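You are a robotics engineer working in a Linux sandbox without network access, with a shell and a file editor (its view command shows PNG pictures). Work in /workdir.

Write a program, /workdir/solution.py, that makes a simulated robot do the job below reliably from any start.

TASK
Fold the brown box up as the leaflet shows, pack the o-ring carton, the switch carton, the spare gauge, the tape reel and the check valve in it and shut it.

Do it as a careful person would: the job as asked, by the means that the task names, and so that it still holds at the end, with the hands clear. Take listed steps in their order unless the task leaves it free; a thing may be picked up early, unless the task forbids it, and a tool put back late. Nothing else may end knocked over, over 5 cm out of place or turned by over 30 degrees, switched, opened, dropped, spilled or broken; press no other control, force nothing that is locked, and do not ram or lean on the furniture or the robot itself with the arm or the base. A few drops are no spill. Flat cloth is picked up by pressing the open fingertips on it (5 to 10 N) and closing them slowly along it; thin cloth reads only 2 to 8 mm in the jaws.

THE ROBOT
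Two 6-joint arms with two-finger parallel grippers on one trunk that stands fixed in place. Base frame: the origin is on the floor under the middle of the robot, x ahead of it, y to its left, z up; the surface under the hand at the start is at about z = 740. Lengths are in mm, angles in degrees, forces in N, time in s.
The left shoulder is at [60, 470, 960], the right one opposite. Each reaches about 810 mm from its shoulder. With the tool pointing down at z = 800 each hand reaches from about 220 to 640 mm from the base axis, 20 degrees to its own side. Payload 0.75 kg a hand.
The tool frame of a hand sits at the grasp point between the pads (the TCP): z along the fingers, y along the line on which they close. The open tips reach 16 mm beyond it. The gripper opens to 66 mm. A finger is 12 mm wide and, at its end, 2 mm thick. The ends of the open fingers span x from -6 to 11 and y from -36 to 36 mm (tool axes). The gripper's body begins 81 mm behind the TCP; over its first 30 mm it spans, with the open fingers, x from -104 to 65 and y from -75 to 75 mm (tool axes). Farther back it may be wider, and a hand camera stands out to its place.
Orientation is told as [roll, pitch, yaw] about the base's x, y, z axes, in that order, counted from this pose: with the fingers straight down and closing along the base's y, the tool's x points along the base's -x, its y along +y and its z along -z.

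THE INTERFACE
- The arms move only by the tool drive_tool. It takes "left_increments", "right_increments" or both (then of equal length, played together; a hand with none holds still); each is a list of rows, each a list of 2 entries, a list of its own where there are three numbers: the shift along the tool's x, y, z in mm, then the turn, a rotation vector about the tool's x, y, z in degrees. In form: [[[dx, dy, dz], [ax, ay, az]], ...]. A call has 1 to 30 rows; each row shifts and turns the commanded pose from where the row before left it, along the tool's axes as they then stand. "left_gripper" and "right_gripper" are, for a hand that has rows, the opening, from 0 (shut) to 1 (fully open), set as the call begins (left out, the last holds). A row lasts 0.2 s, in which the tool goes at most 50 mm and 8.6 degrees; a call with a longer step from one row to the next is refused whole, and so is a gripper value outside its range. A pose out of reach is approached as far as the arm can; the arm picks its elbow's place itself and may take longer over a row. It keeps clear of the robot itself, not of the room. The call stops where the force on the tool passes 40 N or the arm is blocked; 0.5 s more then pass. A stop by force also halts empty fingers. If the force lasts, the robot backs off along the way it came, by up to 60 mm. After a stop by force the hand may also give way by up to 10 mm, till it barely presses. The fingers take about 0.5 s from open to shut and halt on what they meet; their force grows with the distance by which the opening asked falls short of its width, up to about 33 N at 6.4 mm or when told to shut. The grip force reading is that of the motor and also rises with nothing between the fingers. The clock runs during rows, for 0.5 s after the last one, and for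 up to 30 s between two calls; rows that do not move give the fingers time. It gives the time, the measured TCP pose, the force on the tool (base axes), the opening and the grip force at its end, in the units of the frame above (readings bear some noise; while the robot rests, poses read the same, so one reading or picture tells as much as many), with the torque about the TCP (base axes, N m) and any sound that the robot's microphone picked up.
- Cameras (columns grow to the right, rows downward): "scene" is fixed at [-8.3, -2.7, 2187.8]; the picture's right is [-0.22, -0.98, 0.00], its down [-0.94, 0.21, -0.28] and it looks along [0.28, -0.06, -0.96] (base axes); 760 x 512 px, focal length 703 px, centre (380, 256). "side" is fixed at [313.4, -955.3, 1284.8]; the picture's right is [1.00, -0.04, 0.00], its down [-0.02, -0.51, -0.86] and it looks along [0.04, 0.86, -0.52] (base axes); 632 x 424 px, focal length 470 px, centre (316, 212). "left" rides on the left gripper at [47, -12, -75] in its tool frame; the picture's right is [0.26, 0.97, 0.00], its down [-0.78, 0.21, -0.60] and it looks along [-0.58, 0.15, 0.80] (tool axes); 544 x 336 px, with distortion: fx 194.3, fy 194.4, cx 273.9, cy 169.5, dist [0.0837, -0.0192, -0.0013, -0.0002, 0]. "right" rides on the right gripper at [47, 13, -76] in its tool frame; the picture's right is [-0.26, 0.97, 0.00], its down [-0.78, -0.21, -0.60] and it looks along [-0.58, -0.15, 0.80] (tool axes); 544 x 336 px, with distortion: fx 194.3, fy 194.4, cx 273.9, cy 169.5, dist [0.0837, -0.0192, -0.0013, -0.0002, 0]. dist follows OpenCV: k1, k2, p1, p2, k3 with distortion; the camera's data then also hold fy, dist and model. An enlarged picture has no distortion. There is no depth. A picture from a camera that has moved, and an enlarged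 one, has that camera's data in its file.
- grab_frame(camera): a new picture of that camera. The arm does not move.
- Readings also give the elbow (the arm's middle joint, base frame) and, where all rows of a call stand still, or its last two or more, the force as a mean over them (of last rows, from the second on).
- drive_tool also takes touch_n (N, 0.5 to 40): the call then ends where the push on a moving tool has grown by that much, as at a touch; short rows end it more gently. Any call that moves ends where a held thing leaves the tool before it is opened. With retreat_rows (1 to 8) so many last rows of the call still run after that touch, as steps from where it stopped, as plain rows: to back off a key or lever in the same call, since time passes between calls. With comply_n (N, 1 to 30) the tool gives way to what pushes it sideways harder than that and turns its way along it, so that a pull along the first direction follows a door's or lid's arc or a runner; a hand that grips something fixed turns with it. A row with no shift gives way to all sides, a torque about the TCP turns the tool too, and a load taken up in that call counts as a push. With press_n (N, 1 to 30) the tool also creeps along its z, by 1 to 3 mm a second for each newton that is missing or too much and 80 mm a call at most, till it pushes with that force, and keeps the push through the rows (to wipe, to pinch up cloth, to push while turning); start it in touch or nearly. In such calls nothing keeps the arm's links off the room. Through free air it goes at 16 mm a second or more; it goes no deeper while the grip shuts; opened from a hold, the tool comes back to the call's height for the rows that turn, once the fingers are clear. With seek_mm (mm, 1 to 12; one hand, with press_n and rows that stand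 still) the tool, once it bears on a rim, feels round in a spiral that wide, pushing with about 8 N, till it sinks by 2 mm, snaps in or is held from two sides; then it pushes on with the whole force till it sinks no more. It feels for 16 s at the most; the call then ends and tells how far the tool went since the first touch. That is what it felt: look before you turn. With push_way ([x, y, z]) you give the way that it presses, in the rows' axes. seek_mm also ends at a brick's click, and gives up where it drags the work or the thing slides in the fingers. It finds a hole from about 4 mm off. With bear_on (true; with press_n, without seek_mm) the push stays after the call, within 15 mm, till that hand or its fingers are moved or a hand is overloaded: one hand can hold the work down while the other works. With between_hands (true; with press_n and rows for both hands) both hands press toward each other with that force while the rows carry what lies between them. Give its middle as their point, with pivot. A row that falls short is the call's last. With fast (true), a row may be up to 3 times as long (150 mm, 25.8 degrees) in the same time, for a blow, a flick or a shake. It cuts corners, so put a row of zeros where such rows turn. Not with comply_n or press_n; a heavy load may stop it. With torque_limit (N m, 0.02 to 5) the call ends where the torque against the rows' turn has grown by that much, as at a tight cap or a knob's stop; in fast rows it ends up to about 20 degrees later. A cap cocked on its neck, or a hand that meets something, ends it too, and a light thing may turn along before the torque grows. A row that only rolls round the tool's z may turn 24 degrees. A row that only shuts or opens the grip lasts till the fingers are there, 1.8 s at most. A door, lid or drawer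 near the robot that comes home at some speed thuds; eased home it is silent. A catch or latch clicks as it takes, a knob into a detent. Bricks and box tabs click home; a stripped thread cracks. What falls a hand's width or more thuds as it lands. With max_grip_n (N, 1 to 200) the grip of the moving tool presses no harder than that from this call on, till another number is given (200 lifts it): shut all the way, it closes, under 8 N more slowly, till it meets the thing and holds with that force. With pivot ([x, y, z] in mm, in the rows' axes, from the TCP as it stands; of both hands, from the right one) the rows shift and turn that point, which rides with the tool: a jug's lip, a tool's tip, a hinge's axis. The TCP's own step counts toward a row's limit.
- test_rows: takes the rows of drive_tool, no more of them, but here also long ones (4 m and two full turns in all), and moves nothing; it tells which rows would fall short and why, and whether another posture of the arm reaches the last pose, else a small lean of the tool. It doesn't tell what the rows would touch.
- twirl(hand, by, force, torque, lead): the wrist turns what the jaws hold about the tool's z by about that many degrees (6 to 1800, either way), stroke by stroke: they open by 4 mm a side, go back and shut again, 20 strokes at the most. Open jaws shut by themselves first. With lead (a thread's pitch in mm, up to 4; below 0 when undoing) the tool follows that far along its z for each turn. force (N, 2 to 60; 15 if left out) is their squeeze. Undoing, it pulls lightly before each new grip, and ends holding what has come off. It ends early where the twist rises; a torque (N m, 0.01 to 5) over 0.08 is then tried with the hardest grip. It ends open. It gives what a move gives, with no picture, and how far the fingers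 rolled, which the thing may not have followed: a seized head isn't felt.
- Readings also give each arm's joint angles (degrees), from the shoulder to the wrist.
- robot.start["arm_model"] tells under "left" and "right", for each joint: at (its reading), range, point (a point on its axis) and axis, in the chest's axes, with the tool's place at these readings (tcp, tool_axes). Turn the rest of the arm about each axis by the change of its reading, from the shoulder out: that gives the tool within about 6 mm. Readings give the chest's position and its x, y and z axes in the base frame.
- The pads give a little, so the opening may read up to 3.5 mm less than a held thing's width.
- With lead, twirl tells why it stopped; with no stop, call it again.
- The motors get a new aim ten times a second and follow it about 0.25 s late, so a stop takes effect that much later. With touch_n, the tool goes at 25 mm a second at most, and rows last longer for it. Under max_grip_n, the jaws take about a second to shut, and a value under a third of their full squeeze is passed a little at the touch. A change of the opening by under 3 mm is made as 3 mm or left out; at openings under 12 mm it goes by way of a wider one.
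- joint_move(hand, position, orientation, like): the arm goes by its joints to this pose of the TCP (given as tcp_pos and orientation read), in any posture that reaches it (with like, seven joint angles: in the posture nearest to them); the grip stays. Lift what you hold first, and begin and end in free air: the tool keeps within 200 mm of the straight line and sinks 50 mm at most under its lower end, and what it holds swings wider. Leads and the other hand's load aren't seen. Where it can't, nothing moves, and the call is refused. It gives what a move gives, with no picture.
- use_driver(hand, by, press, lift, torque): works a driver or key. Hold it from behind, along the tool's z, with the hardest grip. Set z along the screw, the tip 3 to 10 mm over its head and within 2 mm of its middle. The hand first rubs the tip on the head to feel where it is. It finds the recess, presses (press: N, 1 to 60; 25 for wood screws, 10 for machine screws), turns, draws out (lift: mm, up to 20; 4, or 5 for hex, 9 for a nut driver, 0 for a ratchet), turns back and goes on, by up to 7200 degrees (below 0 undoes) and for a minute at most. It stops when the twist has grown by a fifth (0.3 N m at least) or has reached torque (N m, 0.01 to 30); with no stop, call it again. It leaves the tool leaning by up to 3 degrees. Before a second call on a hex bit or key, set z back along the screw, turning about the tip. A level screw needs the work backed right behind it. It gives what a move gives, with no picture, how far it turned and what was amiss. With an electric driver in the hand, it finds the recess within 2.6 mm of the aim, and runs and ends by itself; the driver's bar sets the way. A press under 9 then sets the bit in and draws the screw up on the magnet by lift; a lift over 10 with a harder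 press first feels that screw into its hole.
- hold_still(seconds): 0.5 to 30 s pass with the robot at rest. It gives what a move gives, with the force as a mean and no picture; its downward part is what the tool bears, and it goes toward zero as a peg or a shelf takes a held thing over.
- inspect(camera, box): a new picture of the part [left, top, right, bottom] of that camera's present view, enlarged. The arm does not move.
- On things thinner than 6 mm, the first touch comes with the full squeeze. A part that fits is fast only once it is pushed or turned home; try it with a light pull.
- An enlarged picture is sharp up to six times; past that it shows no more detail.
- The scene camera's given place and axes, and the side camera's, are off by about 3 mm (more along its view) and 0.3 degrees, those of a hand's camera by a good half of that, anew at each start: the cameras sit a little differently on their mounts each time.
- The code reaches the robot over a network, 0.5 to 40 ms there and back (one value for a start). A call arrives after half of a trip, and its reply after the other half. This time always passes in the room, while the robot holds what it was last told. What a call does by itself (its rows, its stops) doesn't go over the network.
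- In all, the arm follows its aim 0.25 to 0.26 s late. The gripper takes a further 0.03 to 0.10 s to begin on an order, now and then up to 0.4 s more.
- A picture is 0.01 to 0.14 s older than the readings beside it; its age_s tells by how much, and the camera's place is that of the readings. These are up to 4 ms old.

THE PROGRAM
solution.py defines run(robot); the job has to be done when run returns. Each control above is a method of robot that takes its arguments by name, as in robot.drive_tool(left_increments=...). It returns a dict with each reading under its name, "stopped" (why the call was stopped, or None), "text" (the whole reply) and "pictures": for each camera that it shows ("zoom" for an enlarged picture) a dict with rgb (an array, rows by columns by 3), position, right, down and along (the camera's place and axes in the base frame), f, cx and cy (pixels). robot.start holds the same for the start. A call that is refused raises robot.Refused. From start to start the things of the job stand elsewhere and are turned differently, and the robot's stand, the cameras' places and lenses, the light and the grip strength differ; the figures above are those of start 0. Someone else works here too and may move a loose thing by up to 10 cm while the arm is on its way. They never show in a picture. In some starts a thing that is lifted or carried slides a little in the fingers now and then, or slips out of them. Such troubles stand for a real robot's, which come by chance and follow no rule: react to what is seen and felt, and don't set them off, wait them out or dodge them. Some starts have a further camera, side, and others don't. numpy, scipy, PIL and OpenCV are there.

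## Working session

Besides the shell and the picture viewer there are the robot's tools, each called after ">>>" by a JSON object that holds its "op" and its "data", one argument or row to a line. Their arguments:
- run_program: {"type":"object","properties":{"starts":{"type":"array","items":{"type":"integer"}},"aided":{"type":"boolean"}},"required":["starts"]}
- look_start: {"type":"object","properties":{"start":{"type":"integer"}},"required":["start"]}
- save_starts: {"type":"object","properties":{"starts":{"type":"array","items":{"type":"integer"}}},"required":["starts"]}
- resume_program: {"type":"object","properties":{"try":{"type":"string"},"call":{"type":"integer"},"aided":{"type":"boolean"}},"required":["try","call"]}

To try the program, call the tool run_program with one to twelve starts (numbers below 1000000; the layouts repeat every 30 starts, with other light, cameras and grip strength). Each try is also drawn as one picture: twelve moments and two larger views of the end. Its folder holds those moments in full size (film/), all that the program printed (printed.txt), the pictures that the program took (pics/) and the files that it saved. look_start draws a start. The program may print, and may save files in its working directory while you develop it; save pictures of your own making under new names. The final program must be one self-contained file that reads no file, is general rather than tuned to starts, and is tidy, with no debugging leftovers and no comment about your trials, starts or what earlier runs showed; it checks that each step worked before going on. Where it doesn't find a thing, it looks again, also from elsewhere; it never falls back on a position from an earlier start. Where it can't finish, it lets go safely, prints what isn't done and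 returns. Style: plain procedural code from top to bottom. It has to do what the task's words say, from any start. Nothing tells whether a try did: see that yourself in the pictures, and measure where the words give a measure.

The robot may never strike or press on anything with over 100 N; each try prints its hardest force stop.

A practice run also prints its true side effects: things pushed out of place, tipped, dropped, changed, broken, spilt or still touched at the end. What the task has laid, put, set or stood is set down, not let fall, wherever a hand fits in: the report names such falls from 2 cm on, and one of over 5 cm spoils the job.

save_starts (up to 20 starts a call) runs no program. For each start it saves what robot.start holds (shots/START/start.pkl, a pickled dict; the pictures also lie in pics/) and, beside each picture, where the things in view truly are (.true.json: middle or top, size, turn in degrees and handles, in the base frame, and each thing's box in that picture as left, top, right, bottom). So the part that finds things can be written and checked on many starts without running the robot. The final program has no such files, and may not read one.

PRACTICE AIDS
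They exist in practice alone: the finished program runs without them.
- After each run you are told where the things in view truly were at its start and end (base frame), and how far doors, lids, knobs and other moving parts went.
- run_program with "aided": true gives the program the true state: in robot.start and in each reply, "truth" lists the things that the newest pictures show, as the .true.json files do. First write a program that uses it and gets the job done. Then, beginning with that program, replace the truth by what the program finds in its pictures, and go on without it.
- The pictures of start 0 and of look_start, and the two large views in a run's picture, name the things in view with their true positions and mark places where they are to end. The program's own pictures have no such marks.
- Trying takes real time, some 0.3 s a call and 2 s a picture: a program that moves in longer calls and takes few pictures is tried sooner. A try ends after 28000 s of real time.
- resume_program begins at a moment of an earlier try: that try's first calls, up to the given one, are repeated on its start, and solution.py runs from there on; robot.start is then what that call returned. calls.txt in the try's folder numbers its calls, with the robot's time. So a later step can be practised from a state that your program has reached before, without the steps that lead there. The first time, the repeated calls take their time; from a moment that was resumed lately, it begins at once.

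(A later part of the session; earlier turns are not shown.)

```bash
cd /workdir/runs; sed -n '/^#### done raising/,$p' 061_start0/log.txt | cut -c1-170 | head -50; echo; grep -h -B1 'stopped in row' 061_start*/log.txt | grep -v 'left the tool' | cut -c1-130 | head -60
```

```text
#### done raising the sides t=499 real 693 BE+=-40 S+=91 FE+=-40 FE-=-37 S-=91 BE-=-37
== saved s1 at call 225
things ta [301 380   0][10 -2] o- [430 420  -8][10  0] sp [ 410 -495  198][13  1] sw [ 662 -233    8][12  1] ch [ 520 -440  184][10  1]
drag {'x': 372, 'y': np.float64(10.0), 'yaw': np.float64(180.0)} {'left': ('left', 0, -30, 0, 15, 90), 'right': ('right', 0, 190, 20, 15, 0)}
look26 s 308 [] err [12.1 -0.6 -0.3] S-=94(90) FE-=-32(-37)
   cover 0.99
ear front ear- 0.63 ('left', 0, 0, -1) ('right', 55, 55, 20, 15, 90)
look27 l 103 [-0.   0.   0.   0.  -0.1 -0.1] err [12.  -0.7 -0.2] S-=94(90) FE-=-32(-37)
forked l d [ 0.8 -0.1 -0.1] rot [ 0.1 -0.2 -0. ] F [ 3.9 -2.5 -1.6] w 6.3 0.3 | BE+=-40 S+=90 FE+=-40 FE-=-18 box [ 364.   25.  741. -175.]
far l d [ 0.9 -0.1  0.5] rot [-0.  -0.2  0.1] F [-4.9  4.7  0.9] w 6.3 0.5 | FE-=147 S-=85 box [ 364.   24.  741. -175.]
look28 s 340 [] err [11.5 -0.4 -0.3] 
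   cover 0.99
look29 ss 450 [] err [11.5 -0.6 -0.2] 
squeeze front ear- 0.26 left [-8, -1] ('right', 55, 55, 20, 15, -90)
look30 l 103 [ 0.  0. -0.  0. -0.  0.] err [11.5 -0.5 -0.2] 
145 l d [0.8 0.7 0.6] rot [-0.1  0.1  0.3] F [-3.6  4.2  1.2] w 39.3 0.4 | FE-=137 S-=82
178 l d [-1.9 -0.3  0.3] rot [ 0.  -0.1 -0.4] F [-6.3  4.9  1.6] w 8.1 12.4 | FE-=172 S-=88
120 l d [ 0.1 -1.1  0.3] rot [-0.1  0.  -0.1] F [ 4.3 -4.8 -1.1] w 43.5 0.0 | FE-=118
look31 s 340 [] err [11.6 -0.3  0.6] 
   cover 0.99
look32 ss 440 [] err [11.7 -0.4  0.7] 
things ta [301 380   0][10 -2] o- [430 420  -8][10  0] sp [ 410 -495  198][13  1] sw [ 662 -233    8][12  1] ch [ 520 -440  184][10  1]
drag {'x': 372, 'y': np.float64(10.0), 'yaw': np.float64(180.0)} {'left': ('left', 0, -30, 0, 15, -90), 'right': ('right', 0, 190, -20, 15, 0)}
look33 s 330 [] err [11.5 -0.7 -0.2] 
   cover 0.99
ear back ear- 1.02 ('right', 40, 12, 1) ('left', 55, -55, -20, 15, -90)
look34 r 48 [ 0.  -0.1  0.1  0.   0.6 -0.4] err [11.6 -0.5 -0.4] 
forked r d [ 0.5 -0.6  0.5] rot [-0.1 -0.4  0.3] F [ 4.6  3.  -1.8] w 6.3 0.5 | FE-=95 BE-=-17 box [ 358.   10.  741. -178.]
far r d [-0.2  0.1  1.2] rot [-0.1 -0.1 -0. ] F [-5.7 -5.3  0.6] w 6.3 0.5 | S-=84 BE-=146
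look35 s 326 [] err [11.7 -0.8 -0.2] 
   cover 0.99
look36 ss 416 [] err [11.8 -1.  -0.1] 
squeeze back ear- 0.56 right [16, 1] ('left', 55, -55, -20, 15, 90)
look37 r 47 [ 0.  -0.  -0.  -0.  -0.  -0.2] err [11.8 -0.9 -0.2] 
145 r d [ 0.9 -1.6  0.4] rot [-0.2  0.1 -0.3] F [-3.  -3.6  0. ] w 37.8 0.2 | S-=81 BE-=137
178 r d [-0.4 -0.7  1.1] rot [-0.1  0.1 -0. ] F [-5.  -3.9  1.7] w 7.8 19.0 | S-=86 BE-=172
120 r d [-0.3  1.2  0.6] rot [-0.1 -0.3  0.3] F [ 4.8  3.9 -1.8] w 43.5 0.2 | S-=89 BE-=116
look38 s 319 [] err [12.1  0.2 -0.2] 
   cover 0.99
look39 ss 421 [] err [12.1 -0.  -0.1] 
ear front ear+ 3.33 ('left', 0, 12, -1) ('right', 0, 55, 20, 45, -90)
look40 l 28 [-0.  -0.   0.  -0.2  0.1  0.1] err [11.8 -0.4 -0.1] 
  !! left hand out of reach, approached as far as the arm can: row 7 (row 7: the arm would meet the robot's body; short by 4.0 mm and 0.0 degrees)
fold_ear was stopped: a pose is out of reach
look41 s 327 [] err [11.9 -0.1 -0.2] S+=94(90)
   cover 0.99
look42 ss 418 [] err [11.7 -0.2 -0.3] 
ear front ear+ 3.73 ('left', 40, 12, -1) ('right', 0, 55, 20, 45, -90)
look43 l 33 [-0. -0. -0. -0.  0. -0.] err [11.6 -0.3 -0.2] 
  !! left hand out of reach, approached as far as the arm can: row 7 (row 7: the arm would meet the robot's body; short by 4.0 mm and 0.0 degrees)

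rolled 27 l d [-10.9   5.9  -8.2] rot [-5.9  4.7  7. ] F [-7.5  6.8 35.1] w 28.5 0.1 | S-=5 box [ 400.  102.  742. -177.]
  !! stopped in row 2 (left hand): the force on the tool passed its limit at 44 N (the readings are from after the stop); the comm
pinch was stopped: stopped in row 2 (left hand): the force on the tool passed its limit at 44 N (the readings are from after the s
--
rolled 27 l d [-12.3   3.4  -8.6] rot [-5.5  4.7  5.9] F [-8.3  6.3 35.9] w 29.9 0.1 | S-=10 box [ 414.  100.  742. -176.]
  !! stopped in row 2 (left hand): the force on the tool passed its limit at 43 N (the readings are from after the stop); the comm
pinch was stopped: stopped in row 2 (left hand): the force on the tool passed its limit at 43 N (the readings are from after the s
--
shut 25 l d [-0.3  0.7  0.3] rot [ 0.1 -0.2  0.1] F [ 6.  -3.2 17.4] w 60.5 8.8 | 
  !! stopped in row 17 (left hand): the force on the tool passed its limit at 46 N (the readings are from after the stop); the com
pinch was stopped: stopped in row 17 (left hand): the force on the tool passed its limit at 46 N (the readings are from after the 
--
5 l d [ 2.4 -2.8  4. ] rot [-0.7 -0.8  0.1] F [-2.4  1.4  4.7] w 43.5 1.0 | FE+=93 S+=88 rim=81 FE-=94
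--
low l d [ 0.8 -3.1  1.8] rot [-0.5 -0.3 -0.2] F [ 1.  -2.4  4.7] w 39.2 0.7 | inner=57
  !! stopped in row 3 (right hand): the force on the tool passed its limit at 40 N (the readings are from after the stop); the com
roll_front was stopped: stopped in row 3 (right hand): the force on the tool passed its limit at 40 N (the readings are from after
--
shut 25 l d [2.6 0.7 1.3] rot [-0.5 -0.1  0.4] F [ 3.4 -0.8 18.1] w 58.2 9.1 |  box [410. 112. 742. 179.]
  !! stopped in row 18 (left hand): the force on the tool passed its limit at 41 N (the readings are from after the stop); the com
pinch was stopped: stopped in row 18 (left hand): the force on the tool passed its limit at 41 N (the readings are from after the 
--
rolled 27 l d [-13.    4.2  -8.9] rot [-6.5  5.2  6.3] F [-7.5  6.  37.8] w 29.2 0.1 | S-=8 box [ 418.   94.  742. -173.]
  !! stopped in row 2 (left hand): the force on the tool passed its limit at 46 N (the readings are from after the stop); the comm
pinch was stopped: stopped in row 2 (left hand): the force on the tool passed its limit at 46 N (the readings are from after the s
--
shut 27 l d [3.3 0.7 1. ] rot [-1.6 -0.   1.2] F [ 8.8 -2.3 15.1] w 53.4 9.2 |  box [ 419.   95.  742. -174.]
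  !! stopped in row 16 (left hand): the force on the tool passed its limit at 48 N (the readings are from after the stop); the com
pinch was stopped: stopped in row 16 (left hand): the force on the tool passed its limit at 48 N (the readings are from after the 
--
shut 27 l d [-0.   0.8 -0. ] rot [-0.3 -0.2  0.3] F [ 6.8 -3.9 19.8] w 58.4 8.9 | 
  !! stopped in row 18 (left hand): the force on the tool passed its limit at 48 N (the readings are from after the stop); the com
pinch was stopped: stopped in row 18 (left hand): the force on the tool passed its limit at 48 N (the readings are from after the 
--
shut 27 l d [ 0.6  0.8 -0.3] rot [-0.4 -0.2  0.2] F [ 7. -3. 18.] w 57.9 10.2 |  box [416. 108. 742. 177.]
  !! stopped in row 18 (left hand): the force on the tool passed its limit at 44 N (the readings are from after the stop); the com
pinch was stopped: stopped in row 18 (left hand): the force on the tool passed its limit at 44 N (the readings are from after the 
--
rolled 27 l d [-1.   5.4 -1.7] rot [-6.8  3.7  6.7] F [ 5.2  0.8 32.6] w 50.4 7.8 | S-=54 box [ 423.   91.  742. -169.]
  !! stopped in row 2 (left hand): the force on the tool passed its limit at 41 N (the readings are from after the stop); the comm
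pinch was stopped: stopped in row 2 (left hand): the force on the tool passed its limit at 41 N (the readings are from after the s
--
rolled 27 l d [-17.6   2.4 -10.8] rot [-6.   5.2  6.5] F [-8.4  5.9 36.8] w 28.1 0.0 | S-=4 box [ 413.  107.  742. -179.]
  !! stopped in row 2 (left hand): the force on the tool passed its limit at 44 N (the readings are from after the stop); the comm
pinch was stopped: stopped in row 2 (left hand): the force on the tool passed its limit at 44 N (the readings are from after the s
--
shut 20 l d [-0.4  2.4  0. ] rot [0.1 0.5 1. ] F [-0.9  2.7 21.1] w 57.5 9.6 |  box [ 376.   24.  741. -176.]
  !! stopped in row 18 (left hand): the force on the tool passed its limit at 40 N (the readings are from after the stop); the com
pinch was stopped: stopped in row 18 (left hand): the force on the tool passed its limit at 40 N (the readings are from after the 
--
gripped r d [3.9 0.6 3.8] rot [ 0.1 -0.8 -0. ] F [ 3.3  0.7 -0.5] w 29.1 13.9 | 
--
shut 18 r d [ 1.7 -1.9  0.8] rot [-0.1 -0.1 -0.5] F [-0.9 -3.5 19.7] w 57.2 9.8 |  box [374. -22. 741.  -2.]
  !! stopped in row 18 (right hand): the force on the tool passed its limit at 40 N (the readings are from after the stop); the co
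pinch was stopped: stopped in row 18 (right hand): the force on the tool passed its limit at 40 N (the readings are from after the
--
shut 26 r d [ 0.2 -2.   0.2] rot [-0.2 -0.5 -0.3] F [ 6.7  3.9 17. ] w 58.8 11.4 |  box [ 412. -106.  742.    2.]
  !! stopped in row 18 (right hand): the force on the tool passed its limit at 43 N (the readings are from after the stop); the co
pinch was stopped: stopped in row 18 (right hand): the force on the tool passed its limit at 43 N (the readings are from after the
--
```

```bash
cd /workdir/runs; for s in 0 1 2 3 4 5 7 9 11 13 15 18; do echo "== $s"; sed -n '1,/^#### done raising/p' 061_start$s/log.txt | grep -E '^(pinch|rolled|shut|bend|drag|carry)' | sed -E 's/ rot \[[^]]*\]//; s/^drag.*/D/; s/^carry.*/C/; s/^pinch was.*/STOP/; s/^shut ([0-9]+).* w ([0-9.]+).*/s\1 w\2/; s/^bend (side.) ([0-9.]+).*/B\1 \2/; s/^rolled ([0-9]+) . d \[[^]]*\] F \[[^]]* ([0-9.]+) *\] w ([0-9.]+) [0-9.]+ \| ([^b]*).*/r\1 F\2 w\3 \4/; s/^pinch (side.) ([0-9.]+) (.)[a-z]+ /\nP\1 \2 \3/' | tr '\n' ' ' | sed 's/ Pside/\nP/g'; echo; done
```

```text
== 0
C C D 
P+ 0.0 l[0, 0, -1] s16 w59.1 r14 F20.8 w28.5 S+=15  
P+ 0.01 l[0, 0, -1] s16 w57.0 r16 F31.3 w51.0 S+=67  D 
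P- 1.41 l[-70, 0, 1] s26 w59.4 r27 F35.1 w28.5 S-=5  STOP 
P- 1.27 l[-70, 4, 1] s24 w57.6 r25 F33.9 w53.1 S-=51  D Bside- 1.0 Bside+ 1.11 
== 1
C C C C D 
P+ 0.05 l[0, 0, 1] s18 w59.2 r17 F29.4 w55.4 S+=47  D 
P- 1.42 l[-70, 0, 1] s27 w58.5 r27 F35.9 w29.9 S-=10  STOP 
P- 1.02 l[-70, 0, 1] s26 w59.5 r27 F35.7 w50.0 S-=56  D D Bside- 1.01 Bside+ 1.08 
== 2
C C C C D 
P+ 0.0 l[0, 0, -1] s16 w49.7 r14 F22.2 w28.2   D 
P+ 0.0 l[0, 0, -1] s18 w46.6 D D D D 
P+ 0.08 l[35, 0, -1] s19 w58.1 r20 F22.8 w28.4   D D D D 
P+ 0.04 l[0, 0, 1] s19 w57.2 r19 F21.7 w27.7 S+=9  D 
P+ 0.07 l[35, 0, -1] s18 w60.1 r18 F32.1 w54.6 S+=61  D 
P- 1.68 l[-70, 0, 1] s27 w57.9 STOP 
P- 1.66 l[-70, 0, 1] s27 w56.8 r27 F32.6 w50.4 S-=54  STOP D Bside- 1.01 Bside+ 1.1 
== 3
C C C D 
P+ 0.07 l[35, 0, -1] s16 w58.6 r18 F32.5 w55.1 S+=49  D 
P- 2.09 l[-70, 4, 1] s25 w61.3 r27 F36.8 w28.1 S-=4  STOP 
P- 1.32 l[-70, 0, 1] s24 w60.8 r27 F33.6 w54.8 S-=54  D Bside- 1.0 Bside+ 1.09 
== 4
C C C D 
P- 0.07 r[-35, 0, -1] s17 w59.5 r17 F31.3 w55.6 S-=50  D D 
P+ 1.74 r[70, -4, -1] s26 w61.1 r27 F34.6 w28.9 S+=3  
P+ 1.25 r[70, 0, -1] s27 w57.5 r27 F35.5 w52.8 S+=50  D Bside+ 1.0 Bside- 1.1 
== 5
C C D 
P- 0.05 r[-35, 0, 1] s16 w60.6 r14 F19.2 w30.4   
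P- 0.05 r[-35, 0, 1] s16 w60.8 r17 F20.9 w29.9  
P- 0.05 r[-35, 0, 1] s16 w59.8 r15 F20. w31.0   
P- 0.05 r[-35, 0, 1] s16 w60.5 r14 F18.1 w30.4   
P- 0.05 r[-35, 0, 1] s16 w59.2 r14 F16.8 w28.3 S-=8  
P- 0.05 r[-35, 0, 1] s17 w58.9 r16 F30.8 w54.2 S-=57  D 
P+ 1.19 r[70, 0, -1] s25 w58.4 r24 F35.6 w52.6 S+=46  D Bside+ 1.02 Bside- 1.06 
== 7
C C 
P- 0.06 r[-35, 0, 1] s20 w59.3 r20 F23.5 w29.5  D 
P- 0.0 r[0, 0, 1] s16 w57.1 r18 F21.5 w26.9 S-=10  
P- 0.0 r[0, 0, -1] s17 w58.6 r16 F29.9 w53.5 S-=60  D 
P+ 1.37 r[70, 0, -1] s26 w58.8 STOP 
P+ 1.09 r[70, -4, -1] s26 w58.3 STOP D 
P+ 0.68 r[35, 0, -1] D Bside+ 1.01 Bside- 1.1 
== 9
C C C C D 
P+ 0.22 l[35, 0, 1] s18 w59.6 r18 F22. w30.0 S+=7  
P+ 0.24 l[70, 0, -1] s18 w58.1 r17 F32.1 w53.6 S+=57  D 
P- 1.99 l[-70, 0, 1] s26 w61.8 r27 F35.5 w27.4 S-=7  STOP 
P- 1.42 l[-70, 0, 1] s25 w61.0 r27 F33.4 w54.0 S-=57  D Bside- 1.01 Bside+ 1.1 
== 11
C C D 
P+ 0.06 l[35, 0, -1] s18 w58.3 r18 F32.9 w54.8 S+=48  D 
P- 1.63 l[-70, 0, 1] s25 w60.5 STOP 
P- 1.1 l[-70, 0, 1] Bside- 0.98 D Bside+ 1.15 
== 13
C C D 
P+ 0.0 l[0, 0, -1] s16 w59.5 r14 F20.8 w30.5 S+=8 
P+ 0.0 l[0, 0, -1] s17 w58.5 r18 F32.5 w54.2 S+=56  D 
P- 1.34 l[-70, 0, 1] s25 w58.2 STOP 
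P- 1.13 l[-70, 0, 1] s26 w57.0 r27 F34.1 w52.2 S-=54  D Bside- 1.02 D Bside+ 1.1 
== 15
C C C D 
P+ 0.22 l[70, 0, -1] s16 w60.2 r14 F17.6 w31.0   
P+ 0.22 l[70, 0, -1] s16 w60.4 r15 F17.9 w30.3 S+=7  
P+ 0.22 l[70, 0, -1] s16 w59.3 r17 F32.6 w54.6 S+=58  D 
P- 1.37 l[-70, 0, 1] s26 w57.6 r27 F37.8 w29.2 S-=8  STOP 
P- 0.98 l[-70, 0, 1] s27 w53.4 STOP D D 
P- 0.76 l[-35, 0, 1] Bside- 1.01 Bside+ 1.11 D 
P+ 0.23 l[70, 0, -1] s16 w56.0 r16 F22.5 w28.9 S+=103  
P+ 0.23 l[70, 0, -1] s16 w39.9 
P+ 0.23 l[70, 0, -1] s17 w40.4 
P+ 0.23 l[70, 0, -1] s16 w40.5 
P+ 0.22 l[35, 4, 1] s18 w52.4 r14 F21.1 w29.5 S+=100  
P+ 0.23 l[70, 0, 1] s16 w38.8 
P+ 0.23 l[70, 0, 1] s16 w38.9 
P+ 0.23 l[70, 0, -1] s16 w39.0 
== 18
C C C C D 
P+ 0.0 l[0, 0, -1] s18 w59.6 r19 F23.3 w28.1 S+=6  
P+ 0.0 l[0, 0, -1] s16 w57.5 r16 F34. w54.1 S+=54  
P- 2.0 l[-70, 0, 1] s27 w58.4 STOP D 
P- 0.91 l[-70, 0, 1] Bside- 1.01 Bside+ 1.04 
```

```bash
cd /workdir/runs; sed -n '/^bend side+/,$p' 061_start15/log.txt | cut -c1-170 | head -30; echo ======; sed -n '1,/^pinch side-/p' 061_start2/log.txt | grep -vE '^(   cover|over|down|gripped|things|  seen)' | sed -E 's/np.float64//g; s/ rot \[[^]]*\]//' | cut -c1-170 | head -70
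```

```text
bend side+ 1.11 right [-35, -28, 1] ('left', -60, -60, -40, 15, 90)
look29 r 44 [-0.   0.1  0.  -0.1  0.   0. ] err [5.  1.7 0.2] S+=18(25)
look30 r 45 [ 0.  0. -0.  0. -0.  0.] err [5.  1.5 0.2] S+=3(25)
look31 s 258 [] err [3.  1.8 0.6] S+=3(25)
   cover 0.99
things ta [594 460   0][0 2] o- [430 420  -8][-3  1] sp [ 679 -350   56][6 5] sw [ 490 -440    4][9 3] ch [ 400 -500   -5][7 2]
drag {'x': np.float64(472.9), 'y': np.float64(90.0), 'yaw': np.float64(180.0)} {'left': ('left', 0, -30, 0, 15, 0), 'right': ('right', 0, 190, 0, 15, -90)}
look32 s 228 [] err [ 5.8  2.8 -0. ] S+=3(25)
   cover 0.97
pinch side+ 0.23 left [70, 0, -1]
look33 l 143 [ 0.  -0.1 -0.  -0.2 -0.1  0.1] err [ 6.3  2.7 -0.1] S+=2(25)
look34 l 148 [ 0.  -0.  -0.  -0.1  0.1  0. ] err [ 6.3  2.9 -0.1] S+=-0(25)
pressed l d [-0.4 -0.3  1.1] rot [-0.2  0.4  0.5] F [-2.6  3.4 19. ] w 65.5 0.1 | FE-=-37 S-=90 BE-=-37 box [ 463.   87.  742. -177.]
shut 16 l d [ 1.9 -0.3  1.1] rot [-0.6  0.2  1. ] F [-1.6  2.9 19.8] w 56.0 9.4 | 
rolled 16 l d [ 8.1 -0.5 -6.9] rot [ 1.4 -4.9 -2.7] F [-4.7 -2.  22.5] w 28.9 0.0 | S+=103 box [ 463.   87.  741. -177.]
look35 s 276 [] err [2.6 2.5 0.7] S+=-0(51)
   cover 0.89
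pinch side+ 0.23 left [70, 0, -1]
look36 l 100 [-0.   0.  -0.   0.1  0.1  0. ] err [2.3 2.6 0.6] S+=-0(51)
look37 l 98 [-0.  0. -0. -0. -0. -0.] err [2.2 2.8 0.6] S+=0(51)
pressed l d [-0.7  0.4  1. ] rot [-0.2  0.2  0.7] F [-2.5  4.3 19.8] w 65.6 0.1 | S+=51 box [ 470.   87.  742. -178.]
shut 16 l d [8.2 0.3 1. ] rot [-0.8 -0.4  1.1] F [ 1.3  2.4 17.2] w 39.9 3.5 |  box [ 468.   87.  742. -178.]
look38 s 272 [] err [3.1 2.1 0.7] S+=0(50)
   cover 0.89
pinch side+ 0.23 left [70, 0, -1]
look39 l 108 [ 0.  -0.  -0.   0.1  0.1 -0. ] err [2.9 2.4 0.7] S+=0(50)
look40 l 108 [-0.  -0.  -0.  -0.   0.1 -0. ] err [2.7 2.5 0.7] S+=0(50)
pressed l d [1.  0.6 1.3] rot [-0.3  0.7  0.9] F [-2.2  3.6 19.5] w 65.7 0.1 | 
shut 17 l d [9.8 0.8 1.5] rot [-1.  -0.2  1.1] F [ 1.4  2.5 18. ] w 40.4 3.5 |  box [ 467.   87.  742. -178.]
look41 s 268 [] err [2.4 2.4 1. ] S+=0(50)
======
look01 s 347 [] err [ 0.8 -1.1  0.2] 
look02 llllllrrrrrr   err [-2.1  1.   0.7] 
#### done finding the blank t=73 real 121 
== saved s0 at call 37
carry o-ring carton 0.27 left (0, 0, 0, 0) [460.  420.   -7.1]
carry check valve 0.32 right (0, 0, 0, 0) [ 460.  -480.    -1.4]
carry tape reel 0.56 left (0, 0, 0, 0) [340.  420.  -10.1]
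carry switch carton 0.72 right (0, 0, 0, 0) [ 550.  -400.     8.1]
drag {'x': 408, 'y': (90.0), 'yaw': (180.0)} {'left': ('left', 0, -30, 0, 15, -90), 'right': ('right', 0, 190, 0, 15, 0)}
look03 s 16 [] err [-17.9   9.8  17.4] 
pinch side+ 0.0 left [0, 0, -1]
look04 l 18 [-0.  -0.1 -0.1  0.2 -0.3  0.3] err [-18.    9.7  17.3] 
look05 l 18 [-0.  -0.   0.  -0.   0.1  0.1] err [-17.9   9.5  17.3] 
pressed l d [ 0.5 -0.8  2.1] F [-3.   5.2 22.9] w 66.0 0.2 |  box [426.  86. 741. 159.]
shut 16 l d [ 5.4 -1.4  2.2] F [-0.9  3.3 21.4] w 49.7 9.4 |  box [425.  86. 741. 159.]
rolled 14 l d [ 6.  -0.3 -4.3] F [-5.7 -0.7 22.2] w 28.2 0.0 |  box [424.  86. 741. 159.]
look06 s 17 [] err [-15.3  11.2  12.7] 
drag {'x': 408, 'y': (90.0), 'yaw': (180.0)} {'left': ('left', 0, -30, 0, 15, -90), 'right': ('right', 0, 190, 0, 15, -90)}
look07 s 19 [] err [-15.8  12.9  12.5] 
pinch side+ 0.0 left [0, 0, -1]
look08 l 16 [-0.   0.2  0.1 -0.3  0.3  0.2] err [-16.2  12.7  12.4] 
look09 l 20 [-0.  -0.  -0.  -0.4  0.1  0.1] err [-16.5  12.6  12.4] 
pressed l d [-1.   1.5  1.2] F [-2.   2.  18.5] w 66.0 0.1 |  box [427.  80. 741. 164.]
shut 18 l d [5.3 1.  0.7] F [ 0.6  0.1 19.6] w 46.6 9.0 |  box [425.  80. 741. 164.]
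look10 s 456 [] err [-2.6  1.   0.3] 
drag {'x': 408, 'y': (90.0), 'yaw': (180.0)} {'left': ('left', 0, -30, 0, 15, -90), 'right': ('right', 0, 190, 0, 15, -90)}
look11 s 451 [] err [-3.   0.8  1. ] 
drag {'x': 408, 'y': (90.0), 'yaw': (180.0)} {'left': ('left', 0, -30, 0, 15, -90), 'right': ('right', 0, 190, 0, 15, -90)}
look12 s 457 [] err [-3.2  1.1  0.2] 
drag {'x': 408, 'y': (90.0), 'yaw': (180.0)} {'left': ('left', 0, -30, 0, 15, -90), 'right': ('right', 0, 190, 0, 15, -90)}
look13 s 457 [] err [-2.7  1.4  0.1] 
drag {'x': 408, 'y': (90.0), 'yaw': (180.0)} {'left': ('left', 0, -30, 0, 15, -90), 'right': ('right', 0, 190, 0, 15, -90)}
look14 s 458 [] err [-2.4  1.3  0.9] 
pinch side+ 0.08 left [35, 0, -1]
look15 l 220 [ 0.1  0.   0.1  0.2 -0.5 -0.3] err [-1.2  1.2  1. ] 
look16 l 219 [ 0.   0.1  0.  -0.  -0.1  0. ] err [-1.   1.4  1. ] 
pressed l d [-2.   1.8  0.3] F [-3.3  2.7 18.2] w 65.6 0.1 |  box [424.  85. 741. 169.]
shut 19 l d [-0.5  1.8  0.2] F [-2.5  1.6 18.8] w 58.1 9.0 | 
rolled 20 l d [  6.8   2.1 -10.1] F [-6.9 -0.5 22.8] w 28.4 0.1 |  box [423.  86. 741. 169.]
look17 s 452 [] err [-3.1  0.8  0.4] 
drag {'x': 408, 'y': (90.0), 'yaw': (180.0)} {'left': ('left', 0, -30, 0, 15, -90), 'right': ('right', 0, 190, 0, 15, -90)}
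look18 s 459 [] err [-2.9  0.8  1. ] 
drag {'x': 408, 'y': (90.0), 'yaw': (180.0)} {'left': ('left', 0, -30, 0, 15, -90), 'right': ('right', 0, 190, 0, 15, -90)}
look19 s 458 [] err [-3.2  1.1  0.8] 
drag {'x': 408, 'y': (90.0), 'yaw': (180.0)} {'left': ('left', 0, -30, 0, 15, -90), 'right': ('right', 0, 190, 0, 15, -90)}
look20 s 456 [] err [-2.3  1.   0.7] 
drag {'x': 408, 'y': (90.0), 'yaw': (180.0)} {'left': ('left', 0, -30, 0, 15, -90), 'right': ('right', 0, 190, 0, 15, -90)}
look21 s 455 [] err [-2.7  1.2  0.3] 
pinch side+ 0.04 left [0, 0, 1]
look22 l 98 [-0.   0.   0.1 -0.   0.2 -0.1] err [-2.7  1.1  0.3] 
look23 l 98 [-0.   0.  -0.   0.   0.1 -0.1] err [-3.   1.2  0.4] 
pressed l d [-2.7 -0.4 -0.9] F [-2.4  1.8 16.7] w 65.3 0.1 |  box [424.  88. 741. 174.]
shut 19 l d [-1.4 -0.2 -1.1] F [-1.5  1.6 18.5] w 57.2 8.8 |  box [423.  88. 741. 174.]
rolled 19 l d [  7.9  -0.5 -10.7] F [-4.6 -4.3 21.7] w 27.7 0.1 | S+=9 box [426.  86. 741. 172.]
look24 s 379 [] err [-2.4  0.7  0.2] S+=-0(9)
drag {'x': 408, 'y': (90.0), 'yaw': (180.0)} {'left': ('left', 0, -30, 0, 15, -90), 'right': ('right', 0, 190, 0, 15, -90)}
look25 s 383 [] err [-2.3  1.4  0.8] S+=-0(9)
pinch side+ 0.07 left [35, 0, -1]
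look26 l 207 [ 0.  -0.1 -0.  -0.  -0.3  0. ] err [-1.7  1.3  0.8] 
look27 l 206 [ 0.  0. -0. -0. -0. -0.] err [-1.6  1.5  0.8] 
pressed l d [ 0.2 -0.1 -0.2] F [-2.4  2.3 17. ] w 65.8 0.0 |  box [428.  86. 741. 174.]
shut 18 l d [ 1.3 -0.4 -0.1] F [-2.1  2.5 19.3] w 60.1 9.7 | 
rolled 18 l d [ 3.1  1.4 -2.6] F [-13.9   5.8  32.1] w 54.6 6.5 | S+=61 box [430.  85. 741. 174.]
look28 s 365 [] err [-3.2  1.1  0.8] S+=19(28)
drag {'x': 405, 'y': (110.0), 'yaw': (180.0)} {'left': ('left', 0, -30, 0, 15, -90), 'right': ('right', 0, 190, 0, 15, -90)}
look29 s 365 [] err [-2.7  0.4  0.2] S+=19(28)
pinch side- 1.68 left [-70, 0, 1]
```

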